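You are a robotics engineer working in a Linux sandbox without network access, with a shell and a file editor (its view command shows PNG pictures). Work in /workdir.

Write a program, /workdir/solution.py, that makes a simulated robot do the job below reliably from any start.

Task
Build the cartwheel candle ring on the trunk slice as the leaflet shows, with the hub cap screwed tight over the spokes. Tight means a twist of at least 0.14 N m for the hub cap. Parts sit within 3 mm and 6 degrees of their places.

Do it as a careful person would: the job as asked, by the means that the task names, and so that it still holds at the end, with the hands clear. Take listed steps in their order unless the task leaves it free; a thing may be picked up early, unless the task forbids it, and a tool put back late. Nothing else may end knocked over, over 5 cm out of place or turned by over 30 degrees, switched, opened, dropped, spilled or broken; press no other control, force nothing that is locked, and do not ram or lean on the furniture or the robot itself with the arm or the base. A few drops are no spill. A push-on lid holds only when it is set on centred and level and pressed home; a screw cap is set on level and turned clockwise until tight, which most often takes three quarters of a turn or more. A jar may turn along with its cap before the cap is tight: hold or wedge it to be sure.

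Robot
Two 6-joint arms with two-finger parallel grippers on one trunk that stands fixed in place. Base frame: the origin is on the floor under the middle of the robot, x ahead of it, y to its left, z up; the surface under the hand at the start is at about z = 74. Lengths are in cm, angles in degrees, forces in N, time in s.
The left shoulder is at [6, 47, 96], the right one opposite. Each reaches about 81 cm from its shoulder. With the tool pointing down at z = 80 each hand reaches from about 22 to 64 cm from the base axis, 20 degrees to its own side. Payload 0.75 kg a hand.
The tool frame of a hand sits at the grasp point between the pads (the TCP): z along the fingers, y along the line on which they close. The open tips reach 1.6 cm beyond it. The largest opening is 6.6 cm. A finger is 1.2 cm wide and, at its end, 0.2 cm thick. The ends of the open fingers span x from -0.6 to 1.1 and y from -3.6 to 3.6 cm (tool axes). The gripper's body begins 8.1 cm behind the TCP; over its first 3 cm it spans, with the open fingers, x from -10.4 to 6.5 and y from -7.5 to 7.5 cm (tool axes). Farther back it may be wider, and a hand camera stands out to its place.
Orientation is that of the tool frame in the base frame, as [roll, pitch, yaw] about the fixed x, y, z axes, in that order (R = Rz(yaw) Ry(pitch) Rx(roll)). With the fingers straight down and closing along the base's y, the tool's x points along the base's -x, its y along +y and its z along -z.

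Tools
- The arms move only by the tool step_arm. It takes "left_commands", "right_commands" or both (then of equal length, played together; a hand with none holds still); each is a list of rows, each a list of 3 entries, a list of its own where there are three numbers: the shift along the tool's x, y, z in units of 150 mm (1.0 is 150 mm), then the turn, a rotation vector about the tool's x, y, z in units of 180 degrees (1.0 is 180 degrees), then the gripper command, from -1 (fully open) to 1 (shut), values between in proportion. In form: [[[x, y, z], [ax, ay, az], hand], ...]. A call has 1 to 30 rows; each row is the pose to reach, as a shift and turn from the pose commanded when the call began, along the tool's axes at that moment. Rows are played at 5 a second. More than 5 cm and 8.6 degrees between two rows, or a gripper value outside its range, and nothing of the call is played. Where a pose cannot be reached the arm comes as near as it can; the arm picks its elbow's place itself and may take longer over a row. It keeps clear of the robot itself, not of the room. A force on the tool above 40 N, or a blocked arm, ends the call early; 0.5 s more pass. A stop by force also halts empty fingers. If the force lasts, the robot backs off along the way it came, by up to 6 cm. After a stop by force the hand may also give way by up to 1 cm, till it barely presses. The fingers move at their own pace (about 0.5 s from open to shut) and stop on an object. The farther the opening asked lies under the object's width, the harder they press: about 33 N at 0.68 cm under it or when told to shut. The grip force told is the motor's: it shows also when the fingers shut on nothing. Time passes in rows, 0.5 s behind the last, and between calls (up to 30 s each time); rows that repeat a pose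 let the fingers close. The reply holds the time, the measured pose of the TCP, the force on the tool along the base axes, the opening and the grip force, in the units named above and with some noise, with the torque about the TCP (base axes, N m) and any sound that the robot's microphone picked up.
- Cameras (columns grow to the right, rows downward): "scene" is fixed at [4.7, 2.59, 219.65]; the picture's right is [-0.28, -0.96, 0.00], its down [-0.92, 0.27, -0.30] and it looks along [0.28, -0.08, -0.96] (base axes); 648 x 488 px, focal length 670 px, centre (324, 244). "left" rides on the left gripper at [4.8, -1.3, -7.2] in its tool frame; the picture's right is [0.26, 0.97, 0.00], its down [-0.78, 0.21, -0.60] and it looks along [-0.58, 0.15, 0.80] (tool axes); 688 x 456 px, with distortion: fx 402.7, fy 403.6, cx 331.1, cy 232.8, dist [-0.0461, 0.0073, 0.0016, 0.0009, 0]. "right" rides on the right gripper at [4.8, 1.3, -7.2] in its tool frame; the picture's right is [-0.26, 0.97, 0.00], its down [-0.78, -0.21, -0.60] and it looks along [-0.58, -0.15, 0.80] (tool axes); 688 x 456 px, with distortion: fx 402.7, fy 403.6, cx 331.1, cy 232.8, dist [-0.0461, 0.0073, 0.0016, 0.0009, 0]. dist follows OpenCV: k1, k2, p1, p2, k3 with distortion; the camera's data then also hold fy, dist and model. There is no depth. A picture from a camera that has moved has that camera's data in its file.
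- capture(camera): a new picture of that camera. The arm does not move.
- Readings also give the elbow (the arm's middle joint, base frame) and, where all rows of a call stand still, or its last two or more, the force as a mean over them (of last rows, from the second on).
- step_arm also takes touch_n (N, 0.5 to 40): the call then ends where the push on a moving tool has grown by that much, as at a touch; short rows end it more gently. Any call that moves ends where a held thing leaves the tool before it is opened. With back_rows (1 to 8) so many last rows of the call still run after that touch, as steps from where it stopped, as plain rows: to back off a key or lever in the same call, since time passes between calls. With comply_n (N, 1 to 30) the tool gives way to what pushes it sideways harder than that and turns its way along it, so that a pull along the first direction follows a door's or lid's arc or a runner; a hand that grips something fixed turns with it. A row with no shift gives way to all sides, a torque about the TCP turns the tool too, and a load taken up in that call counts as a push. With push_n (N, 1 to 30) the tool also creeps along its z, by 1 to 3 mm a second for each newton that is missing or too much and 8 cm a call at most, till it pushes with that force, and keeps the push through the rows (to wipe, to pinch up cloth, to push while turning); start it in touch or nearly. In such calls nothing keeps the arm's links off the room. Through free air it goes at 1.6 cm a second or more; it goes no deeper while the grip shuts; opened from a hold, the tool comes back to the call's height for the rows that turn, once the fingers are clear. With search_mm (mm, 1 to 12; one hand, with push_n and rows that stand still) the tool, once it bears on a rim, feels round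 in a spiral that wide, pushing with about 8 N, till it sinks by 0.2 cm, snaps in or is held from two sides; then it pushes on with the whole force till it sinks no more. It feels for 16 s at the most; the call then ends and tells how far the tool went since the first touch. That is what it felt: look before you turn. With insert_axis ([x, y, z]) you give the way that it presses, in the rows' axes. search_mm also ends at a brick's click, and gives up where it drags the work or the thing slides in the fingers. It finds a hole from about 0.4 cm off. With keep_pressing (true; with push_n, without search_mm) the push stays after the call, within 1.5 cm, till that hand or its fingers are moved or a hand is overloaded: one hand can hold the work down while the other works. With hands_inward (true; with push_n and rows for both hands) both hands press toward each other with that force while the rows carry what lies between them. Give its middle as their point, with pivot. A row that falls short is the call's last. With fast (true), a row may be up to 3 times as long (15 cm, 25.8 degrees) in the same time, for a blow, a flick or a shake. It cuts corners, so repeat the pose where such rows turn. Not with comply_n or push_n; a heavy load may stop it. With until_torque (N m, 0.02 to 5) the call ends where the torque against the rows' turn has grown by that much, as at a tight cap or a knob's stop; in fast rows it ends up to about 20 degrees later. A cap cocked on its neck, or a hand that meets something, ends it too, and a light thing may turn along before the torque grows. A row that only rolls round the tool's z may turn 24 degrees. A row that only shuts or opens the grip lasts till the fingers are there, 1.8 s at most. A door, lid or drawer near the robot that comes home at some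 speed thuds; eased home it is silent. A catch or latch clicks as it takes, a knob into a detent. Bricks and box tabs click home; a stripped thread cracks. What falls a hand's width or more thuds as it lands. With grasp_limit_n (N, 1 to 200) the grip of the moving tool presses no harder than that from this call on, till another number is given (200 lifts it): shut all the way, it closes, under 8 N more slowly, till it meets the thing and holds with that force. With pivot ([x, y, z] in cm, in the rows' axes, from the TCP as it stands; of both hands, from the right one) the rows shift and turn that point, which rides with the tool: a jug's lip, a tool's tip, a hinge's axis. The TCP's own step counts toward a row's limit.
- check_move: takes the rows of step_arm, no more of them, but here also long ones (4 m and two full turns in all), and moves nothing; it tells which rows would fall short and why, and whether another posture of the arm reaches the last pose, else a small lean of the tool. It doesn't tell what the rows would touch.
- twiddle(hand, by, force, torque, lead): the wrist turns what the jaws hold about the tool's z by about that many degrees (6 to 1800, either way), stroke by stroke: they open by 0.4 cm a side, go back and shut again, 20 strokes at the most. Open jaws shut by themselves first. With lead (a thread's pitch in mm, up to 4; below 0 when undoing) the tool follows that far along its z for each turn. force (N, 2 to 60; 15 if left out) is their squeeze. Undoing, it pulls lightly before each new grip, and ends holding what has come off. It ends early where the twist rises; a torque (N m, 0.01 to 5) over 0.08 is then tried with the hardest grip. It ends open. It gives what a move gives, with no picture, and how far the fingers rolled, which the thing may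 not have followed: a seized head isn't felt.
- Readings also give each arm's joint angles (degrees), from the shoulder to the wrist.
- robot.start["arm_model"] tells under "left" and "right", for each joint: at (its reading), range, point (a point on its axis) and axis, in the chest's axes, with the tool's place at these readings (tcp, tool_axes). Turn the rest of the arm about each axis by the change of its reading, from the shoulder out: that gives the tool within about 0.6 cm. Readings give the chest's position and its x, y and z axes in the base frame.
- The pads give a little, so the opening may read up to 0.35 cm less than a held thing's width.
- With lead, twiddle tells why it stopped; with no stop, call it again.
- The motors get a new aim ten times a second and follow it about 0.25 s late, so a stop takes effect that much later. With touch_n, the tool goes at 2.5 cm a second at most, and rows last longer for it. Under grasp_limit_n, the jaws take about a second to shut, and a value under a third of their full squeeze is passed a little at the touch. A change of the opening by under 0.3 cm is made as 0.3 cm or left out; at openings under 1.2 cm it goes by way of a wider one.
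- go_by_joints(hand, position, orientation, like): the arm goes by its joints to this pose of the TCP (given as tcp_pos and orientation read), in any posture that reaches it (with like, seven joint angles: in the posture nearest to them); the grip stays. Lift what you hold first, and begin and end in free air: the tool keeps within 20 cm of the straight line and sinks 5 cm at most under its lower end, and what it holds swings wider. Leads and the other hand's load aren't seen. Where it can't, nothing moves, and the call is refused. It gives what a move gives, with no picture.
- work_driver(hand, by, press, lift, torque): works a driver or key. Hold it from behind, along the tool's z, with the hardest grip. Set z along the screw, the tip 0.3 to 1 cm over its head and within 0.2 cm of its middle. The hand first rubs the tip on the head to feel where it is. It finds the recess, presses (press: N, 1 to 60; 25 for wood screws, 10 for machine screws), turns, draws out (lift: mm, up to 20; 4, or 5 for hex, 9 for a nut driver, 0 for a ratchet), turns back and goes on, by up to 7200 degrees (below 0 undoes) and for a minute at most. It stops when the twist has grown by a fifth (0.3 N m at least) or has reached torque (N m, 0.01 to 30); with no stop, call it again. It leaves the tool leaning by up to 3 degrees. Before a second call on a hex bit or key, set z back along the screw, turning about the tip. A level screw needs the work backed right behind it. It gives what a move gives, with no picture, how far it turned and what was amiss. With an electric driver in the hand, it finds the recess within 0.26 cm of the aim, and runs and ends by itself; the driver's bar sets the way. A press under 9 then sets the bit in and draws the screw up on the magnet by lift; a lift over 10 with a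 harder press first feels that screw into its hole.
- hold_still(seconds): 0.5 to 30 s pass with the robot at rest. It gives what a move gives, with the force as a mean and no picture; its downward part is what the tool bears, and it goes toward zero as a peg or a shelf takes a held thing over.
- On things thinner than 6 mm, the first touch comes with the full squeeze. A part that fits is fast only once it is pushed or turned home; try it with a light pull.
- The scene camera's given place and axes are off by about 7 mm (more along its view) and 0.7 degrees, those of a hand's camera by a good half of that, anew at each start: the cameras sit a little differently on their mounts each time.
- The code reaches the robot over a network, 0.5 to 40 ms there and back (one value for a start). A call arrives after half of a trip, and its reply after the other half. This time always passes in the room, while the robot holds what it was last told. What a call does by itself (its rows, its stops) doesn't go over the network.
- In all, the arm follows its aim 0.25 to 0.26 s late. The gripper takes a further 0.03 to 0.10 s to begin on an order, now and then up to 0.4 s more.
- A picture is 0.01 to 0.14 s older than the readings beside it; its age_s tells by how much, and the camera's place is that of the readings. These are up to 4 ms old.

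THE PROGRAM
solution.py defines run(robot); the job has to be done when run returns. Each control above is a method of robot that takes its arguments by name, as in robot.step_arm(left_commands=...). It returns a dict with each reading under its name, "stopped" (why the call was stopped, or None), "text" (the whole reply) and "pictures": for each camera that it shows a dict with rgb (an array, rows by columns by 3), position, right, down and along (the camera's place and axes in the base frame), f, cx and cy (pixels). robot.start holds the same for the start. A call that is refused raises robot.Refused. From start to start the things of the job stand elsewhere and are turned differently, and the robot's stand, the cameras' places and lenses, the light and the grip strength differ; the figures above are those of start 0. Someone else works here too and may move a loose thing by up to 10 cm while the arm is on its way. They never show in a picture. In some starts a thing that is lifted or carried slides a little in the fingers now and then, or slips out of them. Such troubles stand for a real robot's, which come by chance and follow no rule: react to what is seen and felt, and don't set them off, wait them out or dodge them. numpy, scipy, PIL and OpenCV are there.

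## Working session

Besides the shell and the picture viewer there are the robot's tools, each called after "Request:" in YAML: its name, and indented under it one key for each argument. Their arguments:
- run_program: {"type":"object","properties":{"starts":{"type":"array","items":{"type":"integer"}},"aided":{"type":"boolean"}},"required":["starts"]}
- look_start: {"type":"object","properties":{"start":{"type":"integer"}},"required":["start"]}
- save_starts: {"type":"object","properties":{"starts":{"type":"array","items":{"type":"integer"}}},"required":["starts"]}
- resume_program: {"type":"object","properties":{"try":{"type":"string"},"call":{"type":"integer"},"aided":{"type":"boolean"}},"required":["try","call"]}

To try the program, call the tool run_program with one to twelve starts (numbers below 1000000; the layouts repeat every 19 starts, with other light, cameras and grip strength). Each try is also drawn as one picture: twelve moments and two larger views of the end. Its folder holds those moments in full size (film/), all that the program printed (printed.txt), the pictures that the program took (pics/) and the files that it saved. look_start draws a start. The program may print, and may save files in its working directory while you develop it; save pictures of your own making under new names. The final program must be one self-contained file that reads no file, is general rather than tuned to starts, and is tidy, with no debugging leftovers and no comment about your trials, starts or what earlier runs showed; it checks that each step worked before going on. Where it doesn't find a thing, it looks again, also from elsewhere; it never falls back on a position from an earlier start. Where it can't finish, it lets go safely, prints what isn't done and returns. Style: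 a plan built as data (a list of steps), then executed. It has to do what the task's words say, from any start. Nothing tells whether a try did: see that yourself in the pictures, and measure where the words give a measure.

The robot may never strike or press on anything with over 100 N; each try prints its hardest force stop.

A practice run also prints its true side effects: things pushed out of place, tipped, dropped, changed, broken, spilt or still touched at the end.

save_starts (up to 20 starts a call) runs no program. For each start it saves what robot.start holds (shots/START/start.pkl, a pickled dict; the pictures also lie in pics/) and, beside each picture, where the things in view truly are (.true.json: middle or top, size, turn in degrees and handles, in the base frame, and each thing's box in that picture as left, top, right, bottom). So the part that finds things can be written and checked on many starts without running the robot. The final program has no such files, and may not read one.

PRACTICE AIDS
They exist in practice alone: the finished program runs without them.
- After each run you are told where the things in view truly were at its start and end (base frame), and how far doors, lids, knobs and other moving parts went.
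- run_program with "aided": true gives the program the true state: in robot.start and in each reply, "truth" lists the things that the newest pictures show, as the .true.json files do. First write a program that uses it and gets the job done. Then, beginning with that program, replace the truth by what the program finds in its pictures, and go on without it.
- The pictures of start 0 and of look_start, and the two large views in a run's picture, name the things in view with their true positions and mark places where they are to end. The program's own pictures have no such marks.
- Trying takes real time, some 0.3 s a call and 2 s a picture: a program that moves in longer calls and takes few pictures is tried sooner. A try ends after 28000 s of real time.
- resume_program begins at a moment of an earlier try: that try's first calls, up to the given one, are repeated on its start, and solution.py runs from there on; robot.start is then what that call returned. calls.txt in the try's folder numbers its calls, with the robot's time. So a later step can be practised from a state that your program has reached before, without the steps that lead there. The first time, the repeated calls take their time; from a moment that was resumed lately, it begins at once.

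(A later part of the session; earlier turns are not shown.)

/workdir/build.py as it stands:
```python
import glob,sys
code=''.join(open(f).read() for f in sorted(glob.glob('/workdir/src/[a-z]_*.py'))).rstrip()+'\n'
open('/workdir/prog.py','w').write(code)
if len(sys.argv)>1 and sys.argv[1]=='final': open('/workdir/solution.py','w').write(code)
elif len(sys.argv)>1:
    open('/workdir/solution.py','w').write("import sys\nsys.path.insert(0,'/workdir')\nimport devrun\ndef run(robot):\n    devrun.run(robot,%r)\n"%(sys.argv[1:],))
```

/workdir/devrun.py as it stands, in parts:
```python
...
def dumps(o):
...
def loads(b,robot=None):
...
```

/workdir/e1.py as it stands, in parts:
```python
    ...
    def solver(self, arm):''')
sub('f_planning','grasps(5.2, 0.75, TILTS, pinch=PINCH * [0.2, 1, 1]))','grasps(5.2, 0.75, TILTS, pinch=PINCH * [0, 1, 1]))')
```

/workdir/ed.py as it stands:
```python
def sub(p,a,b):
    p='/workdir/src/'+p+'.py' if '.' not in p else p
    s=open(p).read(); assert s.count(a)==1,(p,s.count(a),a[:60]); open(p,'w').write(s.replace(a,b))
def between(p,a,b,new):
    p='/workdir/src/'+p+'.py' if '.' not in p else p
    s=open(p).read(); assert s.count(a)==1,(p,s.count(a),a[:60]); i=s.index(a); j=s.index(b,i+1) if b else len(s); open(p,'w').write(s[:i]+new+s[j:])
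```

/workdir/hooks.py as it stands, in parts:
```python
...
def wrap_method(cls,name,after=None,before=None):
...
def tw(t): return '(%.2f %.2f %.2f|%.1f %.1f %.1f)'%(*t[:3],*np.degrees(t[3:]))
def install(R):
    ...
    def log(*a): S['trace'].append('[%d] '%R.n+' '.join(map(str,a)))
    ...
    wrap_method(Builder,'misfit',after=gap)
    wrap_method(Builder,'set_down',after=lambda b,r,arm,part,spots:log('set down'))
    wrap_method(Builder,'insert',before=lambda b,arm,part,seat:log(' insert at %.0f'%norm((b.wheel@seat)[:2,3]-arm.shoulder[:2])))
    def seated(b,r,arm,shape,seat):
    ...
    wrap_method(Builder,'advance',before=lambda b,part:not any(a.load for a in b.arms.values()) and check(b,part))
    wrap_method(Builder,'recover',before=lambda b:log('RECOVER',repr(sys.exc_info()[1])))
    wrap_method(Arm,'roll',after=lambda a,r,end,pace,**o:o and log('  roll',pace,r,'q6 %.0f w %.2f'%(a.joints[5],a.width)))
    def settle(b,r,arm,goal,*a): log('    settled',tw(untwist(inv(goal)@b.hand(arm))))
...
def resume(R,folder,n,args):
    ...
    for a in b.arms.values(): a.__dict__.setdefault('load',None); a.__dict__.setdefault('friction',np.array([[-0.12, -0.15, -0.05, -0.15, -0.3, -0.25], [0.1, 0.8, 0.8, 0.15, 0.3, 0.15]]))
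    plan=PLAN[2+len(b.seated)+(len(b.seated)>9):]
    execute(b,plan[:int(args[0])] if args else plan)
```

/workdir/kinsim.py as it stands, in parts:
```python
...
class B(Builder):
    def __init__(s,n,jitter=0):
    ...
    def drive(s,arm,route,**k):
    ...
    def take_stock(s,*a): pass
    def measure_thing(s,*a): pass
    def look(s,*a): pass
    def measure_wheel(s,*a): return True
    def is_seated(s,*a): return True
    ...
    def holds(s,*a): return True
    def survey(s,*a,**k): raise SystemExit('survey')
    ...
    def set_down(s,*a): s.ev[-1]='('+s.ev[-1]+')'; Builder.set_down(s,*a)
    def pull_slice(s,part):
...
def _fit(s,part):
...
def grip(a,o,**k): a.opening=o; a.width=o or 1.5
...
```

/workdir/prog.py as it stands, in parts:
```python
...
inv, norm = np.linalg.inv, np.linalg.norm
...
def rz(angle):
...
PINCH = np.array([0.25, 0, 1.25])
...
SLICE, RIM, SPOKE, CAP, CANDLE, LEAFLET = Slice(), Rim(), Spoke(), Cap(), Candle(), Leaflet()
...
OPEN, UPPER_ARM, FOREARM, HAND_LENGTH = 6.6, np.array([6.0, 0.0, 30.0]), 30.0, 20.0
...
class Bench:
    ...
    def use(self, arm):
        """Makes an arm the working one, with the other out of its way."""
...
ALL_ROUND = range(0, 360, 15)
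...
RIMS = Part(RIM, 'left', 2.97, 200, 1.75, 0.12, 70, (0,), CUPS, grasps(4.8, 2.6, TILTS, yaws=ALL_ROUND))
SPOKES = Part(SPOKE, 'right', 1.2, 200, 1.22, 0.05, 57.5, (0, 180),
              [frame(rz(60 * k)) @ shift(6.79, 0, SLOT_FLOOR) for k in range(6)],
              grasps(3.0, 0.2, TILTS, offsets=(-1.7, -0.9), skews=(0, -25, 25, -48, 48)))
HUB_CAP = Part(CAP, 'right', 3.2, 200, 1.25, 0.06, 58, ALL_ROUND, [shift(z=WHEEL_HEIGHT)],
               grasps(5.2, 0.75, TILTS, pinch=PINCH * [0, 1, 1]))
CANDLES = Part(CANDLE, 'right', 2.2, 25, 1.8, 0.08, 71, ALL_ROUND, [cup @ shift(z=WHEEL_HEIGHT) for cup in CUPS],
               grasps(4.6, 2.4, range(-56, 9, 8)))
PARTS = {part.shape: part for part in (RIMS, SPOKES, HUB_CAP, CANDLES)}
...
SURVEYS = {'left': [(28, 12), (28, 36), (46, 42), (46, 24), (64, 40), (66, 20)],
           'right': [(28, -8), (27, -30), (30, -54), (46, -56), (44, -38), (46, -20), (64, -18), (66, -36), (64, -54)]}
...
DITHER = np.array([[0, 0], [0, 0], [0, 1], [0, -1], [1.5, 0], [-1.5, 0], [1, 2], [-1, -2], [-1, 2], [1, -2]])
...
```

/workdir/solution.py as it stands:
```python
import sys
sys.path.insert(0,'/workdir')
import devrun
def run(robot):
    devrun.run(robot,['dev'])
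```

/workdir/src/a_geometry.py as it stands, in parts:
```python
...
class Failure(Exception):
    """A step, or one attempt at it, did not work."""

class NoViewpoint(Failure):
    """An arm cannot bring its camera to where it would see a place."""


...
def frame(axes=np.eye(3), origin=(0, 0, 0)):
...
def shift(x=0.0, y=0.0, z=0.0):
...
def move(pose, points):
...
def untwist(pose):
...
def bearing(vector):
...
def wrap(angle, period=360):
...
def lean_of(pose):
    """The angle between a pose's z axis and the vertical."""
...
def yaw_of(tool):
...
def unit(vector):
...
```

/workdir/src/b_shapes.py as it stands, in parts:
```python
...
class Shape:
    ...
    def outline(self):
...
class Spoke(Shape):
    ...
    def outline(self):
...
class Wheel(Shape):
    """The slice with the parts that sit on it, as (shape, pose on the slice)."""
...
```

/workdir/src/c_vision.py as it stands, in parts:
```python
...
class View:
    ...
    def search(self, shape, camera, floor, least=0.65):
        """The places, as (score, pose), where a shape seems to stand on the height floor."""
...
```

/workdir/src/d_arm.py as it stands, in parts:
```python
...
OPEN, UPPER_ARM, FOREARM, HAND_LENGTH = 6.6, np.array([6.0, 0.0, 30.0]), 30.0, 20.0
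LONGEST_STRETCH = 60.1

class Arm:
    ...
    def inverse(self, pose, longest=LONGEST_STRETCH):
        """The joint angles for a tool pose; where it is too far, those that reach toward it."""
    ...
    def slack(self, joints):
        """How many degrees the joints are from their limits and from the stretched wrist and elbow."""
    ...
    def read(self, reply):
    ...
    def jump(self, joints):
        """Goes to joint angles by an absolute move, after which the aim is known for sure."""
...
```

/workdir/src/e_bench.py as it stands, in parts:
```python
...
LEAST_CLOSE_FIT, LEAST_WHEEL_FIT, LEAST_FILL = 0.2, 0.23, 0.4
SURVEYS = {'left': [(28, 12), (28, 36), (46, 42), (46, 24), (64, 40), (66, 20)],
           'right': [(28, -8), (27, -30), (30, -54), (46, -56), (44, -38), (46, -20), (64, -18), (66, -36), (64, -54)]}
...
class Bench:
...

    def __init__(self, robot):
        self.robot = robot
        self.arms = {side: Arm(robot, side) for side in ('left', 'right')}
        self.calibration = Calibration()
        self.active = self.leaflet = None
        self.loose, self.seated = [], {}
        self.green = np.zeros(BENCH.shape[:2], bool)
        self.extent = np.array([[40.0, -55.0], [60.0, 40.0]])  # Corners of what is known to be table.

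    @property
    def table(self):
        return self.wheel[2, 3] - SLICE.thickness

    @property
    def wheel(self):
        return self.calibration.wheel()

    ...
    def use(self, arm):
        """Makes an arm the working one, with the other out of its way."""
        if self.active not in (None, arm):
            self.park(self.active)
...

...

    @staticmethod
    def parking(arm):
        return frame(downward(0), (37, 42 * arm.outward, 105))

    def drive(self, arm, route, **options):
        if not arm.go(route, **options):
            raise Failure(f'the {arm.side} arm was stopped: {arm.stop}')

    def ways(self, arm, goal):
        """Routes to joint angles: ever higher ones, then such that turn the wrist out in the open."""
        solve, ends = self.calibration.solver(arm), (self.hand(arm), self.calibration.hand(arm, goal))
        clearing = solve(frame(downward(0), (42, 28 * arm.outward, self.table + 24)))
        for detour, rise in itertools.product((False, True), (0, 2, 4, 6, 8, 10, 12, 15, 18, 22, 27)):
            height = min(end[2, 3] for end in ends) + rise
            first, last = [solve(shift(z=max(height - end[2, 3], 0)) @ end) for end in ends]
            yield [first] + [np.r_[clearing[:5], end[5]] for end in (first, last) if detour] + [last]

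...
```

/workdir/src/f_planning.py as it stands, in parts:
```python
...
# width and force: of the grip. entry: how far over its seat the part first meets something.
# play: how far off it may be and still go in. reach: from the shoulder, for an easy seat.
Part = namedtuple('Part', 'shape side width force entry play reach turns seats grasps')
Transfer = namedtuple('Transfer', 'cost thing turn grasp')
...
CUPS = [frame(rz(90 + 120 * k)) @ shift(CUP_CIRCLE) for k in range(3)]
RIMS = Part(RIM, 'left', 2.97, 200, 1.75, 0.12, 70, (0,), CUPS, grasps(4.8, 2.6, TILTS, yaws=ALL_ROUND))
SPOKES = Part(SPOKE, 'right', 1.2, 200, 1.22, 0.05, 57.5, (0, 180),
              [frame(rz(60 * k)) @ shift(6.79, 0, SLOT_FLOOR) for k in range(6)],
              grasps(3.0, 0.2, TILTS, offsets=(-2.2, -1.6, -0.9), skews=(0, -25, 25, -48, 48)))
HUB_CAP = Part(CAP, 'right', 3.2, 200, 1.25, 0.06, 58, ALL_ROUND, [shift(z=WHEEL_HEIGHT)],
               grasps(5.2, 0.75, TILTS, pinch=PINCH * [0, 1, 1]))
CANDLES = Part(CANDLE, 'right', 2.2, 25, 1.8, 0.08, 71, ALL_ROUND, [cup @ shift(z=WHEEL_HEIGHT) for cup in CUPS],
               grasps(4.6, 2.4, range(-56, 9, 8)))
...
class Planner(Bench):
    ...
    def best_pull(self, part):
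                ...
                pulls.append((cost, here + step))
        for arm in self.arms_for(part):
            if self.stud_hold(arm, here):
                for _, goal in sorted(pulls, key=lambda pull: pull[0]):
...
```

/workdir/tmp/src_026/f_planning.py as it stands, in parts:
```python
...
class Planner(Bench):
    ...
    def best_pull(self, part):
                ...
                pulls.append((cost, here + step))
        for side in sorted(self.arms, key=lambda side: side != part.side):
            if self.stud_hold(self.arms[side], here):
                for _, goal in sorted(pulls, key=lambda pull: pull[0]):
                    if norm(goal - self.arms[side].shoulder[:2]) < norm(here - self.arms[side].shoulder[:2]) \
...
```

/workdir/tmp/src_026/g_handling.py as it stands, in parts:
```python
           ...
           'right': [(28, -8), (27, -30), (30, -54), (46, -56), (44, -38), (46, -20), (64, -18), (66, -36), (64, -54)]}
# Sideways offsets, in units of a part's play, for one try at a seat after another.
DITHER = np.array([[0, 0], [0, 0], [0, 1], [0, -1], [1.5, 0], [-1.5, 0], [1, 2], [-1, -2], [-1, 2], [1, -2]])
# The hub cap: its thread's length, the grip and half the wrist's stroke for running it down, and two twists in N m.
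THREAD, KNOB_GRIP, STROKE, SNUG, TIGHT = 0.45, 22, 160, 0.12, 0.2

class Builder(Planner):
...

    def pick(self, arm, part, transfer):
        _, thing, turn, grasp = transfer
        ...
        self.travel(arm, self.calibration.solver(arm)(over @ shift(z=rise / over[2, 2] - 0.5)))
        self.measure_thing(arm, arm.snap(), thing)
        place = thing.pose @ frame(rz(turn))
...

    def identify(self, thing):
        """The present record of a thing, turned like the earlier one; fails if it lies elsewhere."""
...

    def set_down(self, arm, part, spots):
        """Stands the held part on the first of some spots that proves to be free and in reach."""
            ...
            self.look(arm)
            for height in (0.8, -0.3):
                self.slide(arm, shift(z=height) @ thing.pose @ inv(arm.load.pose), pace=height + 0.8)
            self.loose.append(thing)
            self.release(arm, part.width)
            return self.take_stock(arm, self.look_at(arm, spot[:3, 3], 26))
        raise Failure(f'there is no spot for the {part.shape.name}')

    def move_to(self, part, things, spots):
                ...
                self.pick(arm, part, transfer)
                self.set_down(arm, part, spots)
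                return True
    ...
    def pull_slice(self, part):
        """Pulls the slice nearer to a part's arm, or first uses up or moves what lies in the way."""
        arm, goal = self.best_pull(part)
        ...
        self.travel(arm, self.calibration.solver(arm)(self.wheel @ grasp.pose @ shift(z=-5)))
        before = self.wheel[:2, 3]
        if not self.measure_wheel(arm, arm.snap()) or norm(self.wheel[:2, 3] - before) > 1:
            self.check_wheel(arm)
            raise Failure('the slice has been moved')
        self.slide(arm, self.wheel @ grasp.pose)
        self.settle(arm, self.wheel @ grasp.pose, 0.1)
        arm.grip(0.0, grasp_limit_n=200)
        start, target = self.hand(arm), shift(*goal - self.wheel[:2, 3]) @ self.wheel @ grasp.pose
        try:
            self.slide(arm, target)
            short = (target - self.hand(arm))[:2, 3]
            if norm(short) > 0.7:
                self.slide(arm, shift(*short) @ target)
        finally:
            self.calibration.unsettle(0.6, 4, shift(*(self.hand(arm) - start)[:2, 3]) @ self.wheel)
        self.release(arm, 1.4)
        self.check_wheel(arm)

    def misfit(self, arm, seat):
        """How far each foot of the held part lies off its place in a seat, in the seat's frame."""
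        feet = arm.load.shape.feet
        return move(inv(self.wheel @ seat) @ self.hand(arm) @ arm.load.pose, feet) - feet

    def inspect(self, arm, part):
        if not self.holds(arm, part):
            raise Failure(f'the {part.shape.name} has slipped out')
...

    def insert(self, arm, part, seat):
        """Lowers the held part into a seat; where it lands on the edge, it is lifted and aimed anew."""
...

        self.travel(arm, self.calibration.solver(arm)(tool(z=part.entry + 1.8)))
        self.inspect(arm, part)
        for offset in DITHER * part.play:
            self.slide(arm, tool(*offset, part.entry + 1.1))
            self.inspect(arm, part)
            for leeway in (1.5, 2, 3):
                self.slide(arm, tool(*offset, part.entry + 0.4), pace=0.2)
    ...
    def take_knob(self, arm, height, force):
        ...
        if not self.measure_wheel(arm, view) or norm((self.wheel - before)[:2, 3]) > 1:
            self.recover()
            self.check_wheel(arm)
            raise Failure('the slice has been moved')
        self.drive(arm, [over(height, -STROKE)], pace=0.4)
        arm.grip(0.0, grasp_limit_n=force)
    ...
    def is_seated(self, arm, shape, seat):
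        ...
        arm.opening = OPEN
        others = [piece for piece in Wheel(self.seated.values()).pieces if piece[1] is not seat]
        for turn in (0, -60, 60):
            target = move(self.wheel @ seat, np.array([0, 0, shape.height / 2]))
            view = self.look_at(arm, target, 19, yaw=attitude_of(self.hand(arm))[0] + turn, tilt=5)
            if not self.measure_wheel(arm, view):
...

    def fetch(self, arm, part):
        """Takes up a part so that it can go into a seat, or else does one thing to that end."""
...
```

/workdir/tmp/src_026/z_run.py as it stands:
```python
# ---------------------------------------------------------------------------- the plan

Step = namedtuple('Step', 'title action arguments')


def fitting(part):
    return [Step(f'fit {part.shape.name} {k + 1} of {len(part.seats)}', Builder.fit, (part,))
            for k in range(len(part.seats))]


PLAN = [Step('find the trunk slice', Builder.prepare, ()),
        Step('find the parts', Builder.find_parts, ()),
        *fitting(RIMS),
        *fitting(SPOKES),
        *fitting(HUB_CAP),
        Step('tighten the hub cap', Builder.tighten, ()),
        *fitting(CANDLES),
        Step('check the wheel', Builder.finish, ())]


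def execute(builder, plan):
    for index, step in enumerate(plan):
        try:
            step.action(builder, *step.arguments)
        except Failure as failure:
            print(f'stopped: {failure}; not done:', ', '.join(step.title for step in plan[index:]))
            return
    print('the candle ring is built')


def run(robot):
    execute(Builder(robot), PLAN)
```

```bash
cd /workdir && python3 - <<'E'
from ed import *
between('g_handling','SURVEYS = {','# Sideways offsets','')
sub('g_handling','''# The hub cap: its thread's length, the grip and half the wrist's stroke for running it down, and two twists in N m.
THREAD, KNOB_GRIP, STROKE, SNUG, TIGHT = 0.45, 22, 160, 0.12, 0.2''','''# The hub cap: the grip and half the wrist's stroke for running it down, and two twists in N m.
KNOB_GRIP, STROKE, SNUG, TIGHT = 22, 160, 0.12, 0.2''')
between('g_handling','    def pick(self, arm, part, transfer):','        self.measure_thing(arm','''    def __init__(self, robot):
        super().__init__(robot)
        self.handled = None  # The kind of part last handled, and where to look for it if it goes astray.

    def pick(self, arm, part, transfer):
        _, thing, turn, grasp = transfer
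        self.use(arm)
        arm.opening, self.handled = grasp.opening, (part, thing.pose[:3, 3])
        view = self.look_at(arm, thing.pose[:3, 3], 25, yaw=yaw_of(thing.pose @ frame(rz(turn)) @ grasp.pose), tilt=5)
        thing.quality /= 2
        self.take_stock(arm, view)
        thing = self.identify(thing)
        over = thing.pose @ frame(rz(turn)) @ grasp.pose @ shift(x=0.8)
        rise = thing.outline()[:, 2].max() + 1.2 - move(over, PINCH)[2]
        self.travel(arm, self.calibration.solver(arm)(over @ shift(z=rise / over[2, 2] - 0.5)))
''')
between('g_handling','    def set_down(self','            for height in (0.8','''    def set_down(self, arm, spots=None):
        """Stands the held part on the first of some spots that is free and in reach."""
        part = PARTS[arm.load.shape]
        for spot in spots or self.free_spots(part):
            hold = self.best_hold(arm, part, {0: spot}, inv(arm.load.pose), part.width + 1)
            thing = Thing(part.shape, spot @ frame(rz(hold[2])) if hold else spot)
            if not hold or any(other.gap(thing.outline()) < 1.5 for other in self.loose):
                continue
            self.travel(arm, self.calibration.solver(arm)(shift(z=CANDLE.height + 2) @ thing.pose @ inv(arm.load.pose)))
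            with suppress(Failure):
                self.look(arm)
''')
sub('g_handling','''            self.loose.append(thing)
            self.release(arm, part.width)
            return self.take_stock(arm, self.look_at(arm, spot[:3, 3], 26))
''','''            self.handled = part, spot[:3, 3]
            self.release(arm, part.width)
            self.loose.append(thing)
            self.take_stock(arm, self.look_at(arm, spot[:3, 3], 26))
            return
''')
sub('g_handling','''        for side in sorted(self.arms, key=lambda side: side != part.side):
            arm = self.arms[side]
''','''        for arm in self.arms_for(part):
''')
sub('g_handling',"self.set_down(arm, part, spots)","self.set_down(arm, spots)")
sub('g_handling',"Pulls the slice nearer to a part's arm, or","Pulls the slice a stride nearer to a part's arm, or")
between('g_handling','        before = self.wheel[:2, 3]\n        if not self.measure_wheel(arm, arm.snap())','    def misfit','''        before = self.wheel[:2, 3]
        if not self.measure_wheel(arm, arm.snap()) or norm(self.wheel[:2, 3] - before) > 1:
            raise Failure('the slice has been moved')
        self.slide(arm, self.wheel @ grasp.pose)
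        self.settle(arm, self.wheel @ grasp.pose, 0.1)
        arm.grip(0.0, grasp_limit_n=200)
        self.haul(arm, goal - self.wheel[:2, 3])
        self.release(arm, 1.4)
        self.check_wheel(arm)

    def haul(self, arm, way):
        """Drags the slice by its stud, no farther at a time than the stud can creep between the pads.

        The aim runs ahead by as much as the arm gives under the drag, which is most across its reach.
        """
        start, direction = self.hand(arm), unit(way)
        radial = unit(start[:2, 3] - arm.shoulder[:2])
        stride = min(norm(way), 2.6 / max(abs(direction @ [-start[1, 1], start[0, 1]]), 0.35))
        lead = 6 * direction - 5 * (direction @ radial) * radial
        with suppress(Failure):
            self.slide(arm, shift(*stride * direction + lead, -0.5) @ start)
        moved = (self.hand(arm) - start)[:2, 3] if arm.width > 0.3 else stride * direction
        self.calibration.unsettle(1, 4, shift(*moved) @ self.wheel)

''')
between('g_handling','    def inspect(self, arm, part):','    def insert','''    def inspect(self, arm):
        """Measures the held part and the wheel; where the wheel hardly shows, it is checked from above."""
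        if not self.measure_wheel(arm, self.look(arm)):
            joints, before = arm.joints, self.wheel
            self.check_wheel(arm)
            if norm((self.wheel - before)[:2, 3]) > 0.6:
                raise Failure('the slice has been moved')
            self.travel(arm, joints)

''')
sub('g_handling','''        self.travel(arm, self.calibration.solver(arm)(tool(z=part.entry + 1.8)))
        self.inspect(arm, part)
        for offset in DITHER * part.play:
            self.slide(arm, tool(*offset, part.entry + 1.1))
            self.inspect(arm, part)
''','''        def inspect():
            self.inspect(arm)
            if arm.slack(self.calibration.solver(arm)(tool(z=part.entry))) < 0.5:
                raise Failure(f'the {part.shape.name} has slipped too far to reach its seat')

        self.travel(arm, self.calibration.solver(arm)(tool(z=part.entry + 1.8)))
        inspect()
        for offset in DITHER * part.play:
            self.slide(arm, tool(*offset, part.entry + 1.1))
            inspect()
''')
sub('g_handling','''            self.recover()
            self.check_wheel(arm)
            raise Failure('the slice has been moved')
        self.drive(arm, [over(height''','''            raise Failure('the slice has been moved')
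        self.drive(arm, [over(height''')
sub('g_handling',"yaw=attitude_of(self.hand(arm))[0] + turn","yaw=yaw_of(self.hand(arm)) + turn")
between('g_handling','    def fetch(self, arm, part):',None,'''    def hunt(self, arm, part, place):
        """Looks from three sides for a part that has gone astray near a place, even into a seat."""
        target, sightings = np.r_[place[:2], self.table + 3], []
        arm.opening = OPEN
        for turn in (0, -75, 75):
            with suppress(NoViewpoint):
                view = self.look_at(arm, target, 30, yaw=bearing(target - arm.shoulder) + turn, tilt=-5, above=16)
                self.measure_wheel(arm, view)
                self.take_stock(arm, view)
                sightings.append((view, self.calibration.camera(arm, view.joints)))
        for view, camera in sightings:
            self.forget_gone(view, camera)
        pose = self.locate_fallen(part.shape, target, sightings) if self.missing(part) and sightings else None
        if pose is None:
            return
        for index in self.open_seats(part):
            seat = part.seats[index] @ shift(z=part.thread)
            gap = inv(self.wheel @ seat) @ pose
            if norm(gap[:3, 3]) < 0.25 and lean_of(gap) < 4 and abs(self.twist_off(part, gap)) < 4:
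                self.seated[part.shape, index] = part.shape, seat
                return
        self.loose.append(Thing(part.shape, pose, np.inf, fallen=True))

    def seek(self, part):
        """Looks for a part all over the table, and then for a fallen one on the wheel and elsewhere."""
        arms, count = self.arms_for(part), len(self.seated)
        searches = [(self.survey, arms[0], 40), (self.hunt, arms[0], part, self.wheel[:3, 3]), (self.survey, arms[1], 40)]
        searches += [(self.hunt, arm, part, spot) for arm in arms for spot in SURVEYS[arm.side]]
        for search, *arguments in searches:
            search(*arguments)
            if self.lying_about(part) or len(self.seated) > count:
                return
        raise Hopeless(f'no {part.shape.name} is to be found')

    def fetch(self, part):
        """Takes up a part so that it can go into a seat, or else does one thing to that end."""
        things, fallen = self.lying_about(part), [thing for thing in self.loose if thing.fallen]
        if fallen and (self.take_for_seat(part, [thing for thing in fallen if thing in things]) or self.move_aside(fallen)):
            return
        if not things:
            self.seek(part)
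        elif self.beyond_reach(part) > 0:
            if not (part is RIMS and len(things) > 1 and self.take_for_seat(part, things, dearest=6)):
                self.pull_slice(part)
        elif not (self.take_for_seat(part, things) or self.make_handy(part, things)
                  or self.move_aside(self.hindrances(part, things))):
            self.pull_slice(part)

    def advance(self, part):
        """Does the next thing toward having one more part of a kind in its seat."""
        arm = self.active
        if not arm.load:
            return self.fetch(part)
        hold = self.best_seat(arm, part, inv(arm.load.pose))
        if not hold:
            return self.set_down(arm)
        _, index, turn = hold
        seat = part.seats[index] @ frame(rz(turn))
        self.insert(arm, part, seat)
        self.handled = part, (self.wheel @ seat)[:3, 3]
        self.release(arm, part.width)
        seat = seat @ shift(z=part.thread)
        if not self.is_seated(arm, part.shape, seat):
            raise Failure(f'the {part.shape.name} does not sit right')
        self.seated[part.shape, index] = part.shape, seat

    def clear_hand(self):
        """Brings the working hand up clear, and stands a part that it still holds on the table."""
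        arm = self.active
        if arm.load and arm.width < EMPTY:
            self.handled, arm.load = (PARTS[arm.load.shape], self.hand(arm)[:3, 3]), None
        if not arm.load:
            arm.grip(max(arm.width + 1, 3))
        if self.hand(arm)[2, 3] < self.table + 14:
            self.slide(arm, shift(z=3) @ self.hand(arm) @ shift(z=-2))
        if self.wheel[0, 3]:
            with suppress(Failure):
                self.check_wheel(arm)
        if arm.load:
            self.set_down(arm)

    def recover(self):
        self.clear_hand()
        if self.handled and self.missing(self.handled[0]):
            self.hunt(self.active, *self.handled)

    def give_up(self):
        for _ in range(3):
            with suppress(Failure):
                self.clear_hand()
                return self.park(self.active)

    # The steps of the plan

    def prepare(self):
        for side in ('right', 'left'):
            self.arms[side].jump(self.arms[side].inverse(self.parking(self.arms[side])))
        self.find_wheel(self.arms['left'])
        for side in ('left', 'right'):
            self.calibrate(self.arms[side])

    def find_parts(self):
        for side in ('right', 'left'):
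            self.survey(self.arms[side])

    def fit(self, part, count):
        """Goes on till so many parts of a kind sit in their seats."""
        for _ in range(24):
            if len(part.seats) - len(self.open_seats(part)) >= count:
                return
            self.advance(part)
        raise Hopeless(f'no {part.shape.name} can be brought to its seat')

    def tighten(self):
        """Turns the cap down stroke by stroke, till it is snug and then resists a slow turn as well."""
        arm, snug = self.arms[HUB_CAP.side], False
        self.use(arm)
        for _ in range(12):
            self.take_knob(arm, *((2.6, 200) if snug else (2.95, KNOB_GRIP)))
            if not snug:
                snug = not arm.roll(STROKE, 12, until_torque=SNUG)
            elif arm.roll(40 - STROKE, 1.5, until_torque=TIGHT):
                snug = False
            elif self.holds(arm, HUB_CAP):
                self.release(arm, HUB_CAP.width)
                if self.is_seated(arm, CAP, HUB_CAP.seats[0]):
                    self.seated[CAP, 0] = CAP, HUB_CAP.seats[0]
                    return
        raise Failure('the hub cap does not get tight on its seat')

    def finish(self):
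        """Looks once more at the candles, which alone are not held down, and draws the hand clear."""
        for key in [key for key in self.seated if key[0] is CANDLE]:
            if not self.is_seated(self.active, *self.seated[key]):
                del self.seated[key]
        self.fit(CANDLES, len(CANDLES.seats))
        self.park(self.active)
''')
sub('g_handling',"        others = [piece for piece in Wheel(self.seated.values()).pieces if piece[1] is not seat]\n",
 "        others = [(kind, pose) for kind, pose in Wheel(self.seated.values()).pieces if norm((pose - seat)[:3, 3]) > 1]\n")
between('g_handling','    def identify(self, thing):','    @staticmethod\n    def holds','''    @staticmethod
    def twist_off(part, change):
        """By how much a change of pose turns a part, beyond the turns that leave it the same."""
        return 0 if part.turns is ALL_ROUND else wrap(bearing(change[:, 0]), 360 / len(part.turns))

    def identify(self, thing):
        """The present record of a thing, turned like the earlier one; fails if it lies elsewhere."""
        for other in self.lying_about(PARTS[thing.shape]):
            change = inv(thing.pose) @ other.pose
            rest = self.twist_off(PARTS[thing.shape], change)
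            if norm(change[:2, 3]) < 1.5 and abs(rest) < 6:
                other.pose = other.pose @ frame(rz(rest - bearing(change[:, 0])))
                return other
        raise Failure(f'the {thing.shape.name} lies elsewhere now')

''')
sub('g_handling',"if arm.width > 0.3 else","if arm.width > EMPTY else")
sub('d_arm',"LONGEST_STRETCH = 60.1","LONGEST_STRETCH, EMPTY = 60.1, 0.3")
sub('e_bench','''            raise Failure(f'the {arm.side} arm was stopped: {arm.stop}')

    def ways''','''            raise Failure(f'the {arm.side} arm was stopped: {arm.stop}')
        if arm.load and arm.width < EMPTY:
            raise Failure(f'the {arm.load.shape.name} has slipped out')

    def ways''')
sub('e_bench',"        self.active = self.leaflet = None\n","        self.active, self.leaflet = self.arms['left'], None\n")
sub('e_bench',"if self.active not in (None, arm):","if self.active is not arm:")
sub('a_geometry','''class NoViewpoint(Failure):''','''class Hopeless(Failure):
    """A step cannot work, however often it is tried."""


class NoViewpoint(Failure):''')
sub('f_planning',"# play: how far off it may be and still go in. reach: from the shoulder, for an easy seat.\n","# thread: how far over it the part rests till it is screwed down. play: how far off it may be and\n# still go in. reach: from the shoulder, for an easy seat.\n")
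sub('f_planning',"force entry play reach","force entry thread play reach")
sub('f_planning',"200, 1.75, 0.12,","200, 1.75, 0, 0.12,")
sub('f_planning',"200, 1.22, 0.05,","200, 1.22, 0, 0.05,")
sub('f_planning',"200, 1.25, 0.06,","200, 1.25, 0.45, 0.06,")
sub('f_planning',"25, 1.8, 0.08,","25, 1.8, 0, 0.08,")
open('src/z_run.py','w').write('''

# ---------------------------------------------------------------------------- the plan

Step = namedtuple('Step', 'title action arguments')
ATTEMPTS = 10


def fitting(part):
    return [Step(f'fit {part.shape.name} {count} of {len(part.seats)}', Builder.fit, (part, count))
            for count in range(1, len(part.seats) + 1)]


PLAN = [Step('find the trunk slice', Builder.prepare, ()),
        Step('find the parts', Builder.find_parts, ()),
        *fitting(RIMS),
        *fitting(SPOKES),
        *fitting(HUB_CAP),
        Step('tighten the hub cap', Builder.tighten, ()),
        *fitting(CANDLES),
        Step('check the candles', Builder.finish, ())]


def carry_out(builder, step):
    """Tries a step till it works, putting things in order after each failure; tells whether it did."""
    for attempt in range(ATTEMPTS):
        try:
            if attempt:
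                builder.recover()
            step.action(builder, *step.arguments)
            return True
        except Failure as failure:
            print(f'{step.title}: {failure}')
            if isinstance(failure, Hopeless):
                break
    return False


def execute(builder, plan):
    for index, step in enumerate(plan):
        if not carry_out(builder, step):
            builder.give_up()
            print('not done:', ', '.join(step.title for step in plan[index:]))
            return
    print('the candle ring is built')


def run(robot):
    execute(Builder(robot), PLAN)
''')
E
python3 build.py dev && python3 -c "import prog" && cat kinsim.py
```

```text
"""Planner-only simulation on the 19 layouts: perfect vision and motion."""
from views import *
import time, layouts
class B(Builder):
    def __init__(s,n,jitter=0):
        class R: start=start(n)
        Builder.__init__(s,R); s.ev=[]; T=truths(n); rng=np.random.default_rng(jitter*100+n)
        W=[t for sh,t in T if sh is SLICE][0]; s.calibration.state[48:]=*W[:3,3],bearing(W[:,0]); s.w0=W
        for sh,t in T:
            if sh is LEAFLET: s.leaflet=Thing(sh,t)
            elif sh is not SLICE: s.note(Thing(sh,t,1))
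        s.T=T
        x0=min(t.outline()[:,0].min() for t in s.loose)-2.5; y0=min(W[1,3]-66,min(t.outline()[:,1].min() for t in s.loose)-4)
        s.extent=np.array([[x0,y0],[x0+69,y0+135]]); s.leaflet=s.leaflet or Thing(LEAFLET,shift(max(x0+55.5,W[0,3]+27),W[1,3],74))
        for a in s.arms.values(): a.joints=a.inverse(s.parking(a))
        s.active=s.arms['left']
    def drive(s,arm,route,**k):
        for q in route:
            if arm.slack(q)<-1: s.ev.append('!slack%.0f'%arm.slack(q))
        arm.joints=arm.aim=route[-1]
    def take_stock(s,*a): pass
    def measure_thing(s,*a): pass
    def look(s,*a): pass
    def measure_wheel(s,*a): return True
    def is_seated(s,*a): return True
    def push_on(s,arm,step,pace): s.drive(arm,[s.calibration.solver(arm)(shift(*step)@s.hand(arm))])
    def holds(s,*a): return True
    def survey(s,*a,**k): raise SystemExit('survey')
    def pick(s,arm,part,t):
        g=t.grasp; s.ev.append('%s%+.0f%s'%('RSKC'[list(PARTS).index(part.shape)],np.degrees(np.arctan2(-g.held[2,0],-g.held[2,2])),'~' if not np.allclose(g.pose,g.held) else '')); Builder.pick(s,arm,part,t)
    def set_down(s,*a): s.ev[-1]='('+s.ev[-1]+')'; Builder.set_down(s,*a)
    def pull_slice(s,part):
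        w=s.wheel; Builder.pull_slice(s,part); d=(s.wheel-w)[:2,3]
        if norm(d)>.1: s.ev.append('PULL%s[%.0f,%.0f]'%(s.active.side[0],*d))
def _fit(s,part):
    c=len(s.seated)
    for _ in range(16):
        s.advance(part)
        if len(s.seated)>c: return
    raise Failure('loop')
def grip(a,o,**k): a.opening=o; a.width=o or 1.5
Arm.grip=grip; Arm.snap=lambda a,*k:None
if __name__=='__main__':
    ims=[]
    for n in map(int,sys.argv[1:] or range(19)):
        t=time.time(); b=B(n); assert len(b.loose)==13
        execute(b,PLAN[2:]) if 0 else None
        try:
            for st in PLAN[2:-1]:
                if st.arguments: _fit(b,*st.arguments)
        except Failure as e: b.ev.append('FAIL %s'%e); ims.append(layouts.draw(b.obstacles(),str(n)))
        print(n,' '.join(b.ev),'%.0fs'%(time.time()-t),flush=True)
    if ims: cv2.imwrite('tmp/a.png',tile(ims,4))
```

```bash
cd /workdir && python3 - <<'E'
s=open('kinsim.py').read()
a=s.index('def _fit'); b=s.index('def grip')
s=s[:a]+s[b:]
s=s.replace("if st.arguments: _fit(b,*st.arguments)","if st.arguments: b.fit(*st.arguments)").replace("        execute(b,PLAN[2:]) if 0 else None\n","")
s=s.replace("    def pull_slice(s,part):","""    def haul(s,arm,way):
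        st=s.hand(arm); d=unit(way); c=abs(d@[-st[1,1],st[0,1]]); k=min(norm(way),2.6/max(c,.35)); s.drive(arm,[s.calibration.solver(arm)(shift(*k*d)@st)]); s.calibration.unsettle(0,0,shift(*k*d)@s.wheel); s.note_='c%.1f t%.0f r%.1f'%(c,180-lean_of(st),d@unit(arm.shoulder[:2]-st[:2,3]))
    def pull_slice(s,part):""").replace("s.ev.append('PULL%s[%.0f,%.0f]'%(s.active.side[0],*d))","s.ev.append('PULL%s[%.0f,%.0f %s]'%(s.active.side[0],*d,s.note_))")
open('kinsim.py','w').write(s)
E
(python3 kinsim.py 0 1 2 3 4 5 6 7 8 9 > tmp/k1.txt 2>&1 &  python3 kinsim.py 10 11 12 13 14 15 16 17 18 > tmp/k2.txt 2>&1; wait); cat tmp/k1.txt tmp/k2.txt | sed 's/ *[SRKC][+-][0-9]*\( \|$\)/ /g; s/  */ /g' | cut -c1-420
```

```text
0 PULLl[-2,3 c0.7 t24 r1.0] PULLl[-2,3 c0.5 t16 r1.0] PULLr[-2,-2 c0.0 t8 r1.0] (K+16) 4s
1 (R-0) PULLr[-3,-4 c0.3 t24 r1.0] S+32~ (C-0) S+32~ 20s
2 PULLr[-2,-4 c0.4 t24 r1.0] PULLr[0,-2 c0.0 t0 r0.9] 3s
3 (R-0) PULLl[-2,2 c0.9 t40 r1.0] PULLl[-2,3 c0.7 t40 r1.0] PULLl[-3,3 c0.5 t32 r1.0] (C-0) PULLr[-1,-2 c0.1 t0 r1.0] (K+24) 12s
4 PULLl[-3,2 c0.3 t32 r1.0] (S-0) PULLr[-2,-3 c0.8 t40 r1.0] PULLr[-2,-2 c0.8 t32 r1.0] PULLr[-3,-4 c0.5 t24 r1.0] PULLr[-1,-2 c0.1 t8 r1.0] 7s
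5 PULLl[-3,3 c0.5 t32 r1.0] PULLr[-3,-3 c0.6 t32 r1.0] PULLr[-5,-4 c0.4 t24 r1.0] (K+24) 4s
6 PULLr[-3,-1 c0.1 t16 r0.8] (C-0) PULLr[0,-3 c0.0 t8 r0.9] 4s
7 PULLl[-3,4 c0.6 t32 r1.0] PULLl[-2,3 c0.3 t16 r1.0] (R-0) S+24~ (K+8) 6s
8 PULLr[-6,-5 c0.3 t32 r1.0] S+16~ (K+16) 3s
9 (R-0) (S+8) PULLl[-2,2 c1.0 t48 r1.0] PULLl[-2,2 c0.9 t40 r1.0] PULLl[-2,3 c0.8 t40 r1.0] PULLl[-3,3 c0.6 t32 r1.0] PULLr[-1,-5 c0.2 t16 r0.9] 12s
10 PULLl[-2,3 c0.3 t32 r1.0] (C-0) (S-8) PULLr[-2,-2 c0.9 t40 r1.0] PULLr[-3,-3 c0.7 t32 r1.0] PULLr[-3,-3 c0.7 t24 r1.0] PULLr[-2,-3 c0.3 t8 r1.0] S+40~ 8s
11 (R-0) (S+8) PULLl[-2,2 c0.9 t40 r1.0] PULLl[-4,3 c0.6 t40 r0.9] PULLl[-2,2 c0.5 t24 r1.0] 9s
12 PULLl[-2,1 c0.1 t16 r1.0] (R-0) (C-0) PULLr[-2,-2 c0.8 t32 r1.0] PULLr[-3,-5 c0.4 t32 r1.0] PULLr[-1,-2 c0.1 t0 r1.0] (K+16) 8s
13 PULLr[-4,-2 c0.6 t32 r1.0] PULLr[-6,-3 c0.2 t24 r0.9] 3s
14 (S-0) PULLl[-4,2 c0.5 t24 r1.0] (R-0) (C-0) (C-0) PULLr[-1,-2 c0.9 t40 r1.0] PULLr[-2,-3 c0.7 t40 r1.0] PULLr[-2,-3 c0.6 t32 r1.0] PULLr[-2,-4 c0.2 t16 r1.0] 10s
15 (C-8) (C-0) PULLr[-3,-3 c0.6 t32 r1.0] PULLr[-3,-4 c0.4 t16 r1.0] (K-8) 6s
16 (R-0) (C-0) PULLr[-3,-7 c0.3 t24 r0.9] S+16~ 7s
17 (C-0) PULLr[-7,1 c0.3 t32 r0.7] (R-0) PULLl[-2,2 c0.9 t40 r1.0] PULLl[-3,2 c0.7 t32 r1.0] PULLl[-1,3 c0.2 t32 r0.9] PULLr[0,-7 c0.1 t24 r0.8] PULLr[0,-3 c0.1 t0 r0.7] S+24~ (K+32) 10s
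18 PULLr[-2,-3 c0.7 t32 r1.0] PULLr[-3,-3 c0.4 t24 r1.0] (C-0) PULLr[-2,-1 c0.1 t0 r0.9] 5s
```

```bash
cd /workdir && python3 - <<'E'
s=open('hooks.py').read()
s=s.replace("after=lambda b,r,arm,part,spots:log('set down'))","before=lambda b,arm,*a:log('set down'))")
s=s.replace("    wrap_method(Builder,'recover',before=lambda b:log('RECOVER',repr(sys.exc_info()[1])))\n","""    def finit(e,msg): Exception.__init__(e,msg); log('FAIL',msg[:90])
    Failure.__init__=finit
    wrap_method(Builder,'recover',before=lambda b:(S['checks'].__setitem__(R.n+.5,devrun.dumps(b)),log('recover')))
    wrap_method(Builder,'hunt',before=lambda b,arm,part,place:log('HUNT',part.shape.name,np.array(place)),after=lambda b,r,arm,part,place:log('HUNT missing',b.missing(part)))
    def lf(b,shape,place,sightings): S.setdefault('hunts',{})[R.n]=(devrun.dumps(b),shape.name,place,[(v.n,c,cv2.imencode('.png',v.open)[1]) for v,c in sightings])
    wrap_method(Arm,'snap',after=lambda a,v,*k:setattr(v,'n',R.n))
    wrap_method(Bench,'locate_fallen',before=lf,after=lambda b,r,*a:log('HUNT fallen',None if r is None else '%s lean %.0f'%(r[:3,3],lean_of(r))))
    def haul0(b,arm,way): b._h=b.hand(arm)
    wrap_method(Builder,'haul',before=haul0,after=lambda b,r,arm,way:log('pull: hauled',(b.hand(arm)-b._h)[:3,3],'of',way,'along pads %.1f tilt %.0f w %.2f g %.0f'%(abs(unit(way)@[-b._h[1,1],b._h[0,1]]),180-lean_of(b._h),arm.width,arm.reply[arm.side+'_grip_force'])))
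    def mt0(b,arm,v,t): b._t=t.pose
    wrap_method(Bench,'measure_thing',before=mt0,after=lambda b,r,arm,v,t:log('    thing',tw(untwist(inv(b._t)@t.pose)),'dz %.2f'%(t.pose[2,3]-b.table),'score %.2f'%devrun.loads(S['fits'][-1][1])[4][2]))
""")
s=s.replace("    plan=PLAN[2+len(b.seated)+(len(b.seated)>9):]\n","    b.__dict__.setdefault('handled',None); [t.__dict__.setdefault('fallen',False) for t in b.things()]\n    plan=PLAN[2+len(b.seated)+(len(b.seated)>9):]\n")
open('hooks.py','w').write(s)
E
python3 build.py dev
```

```text
(no output)
```

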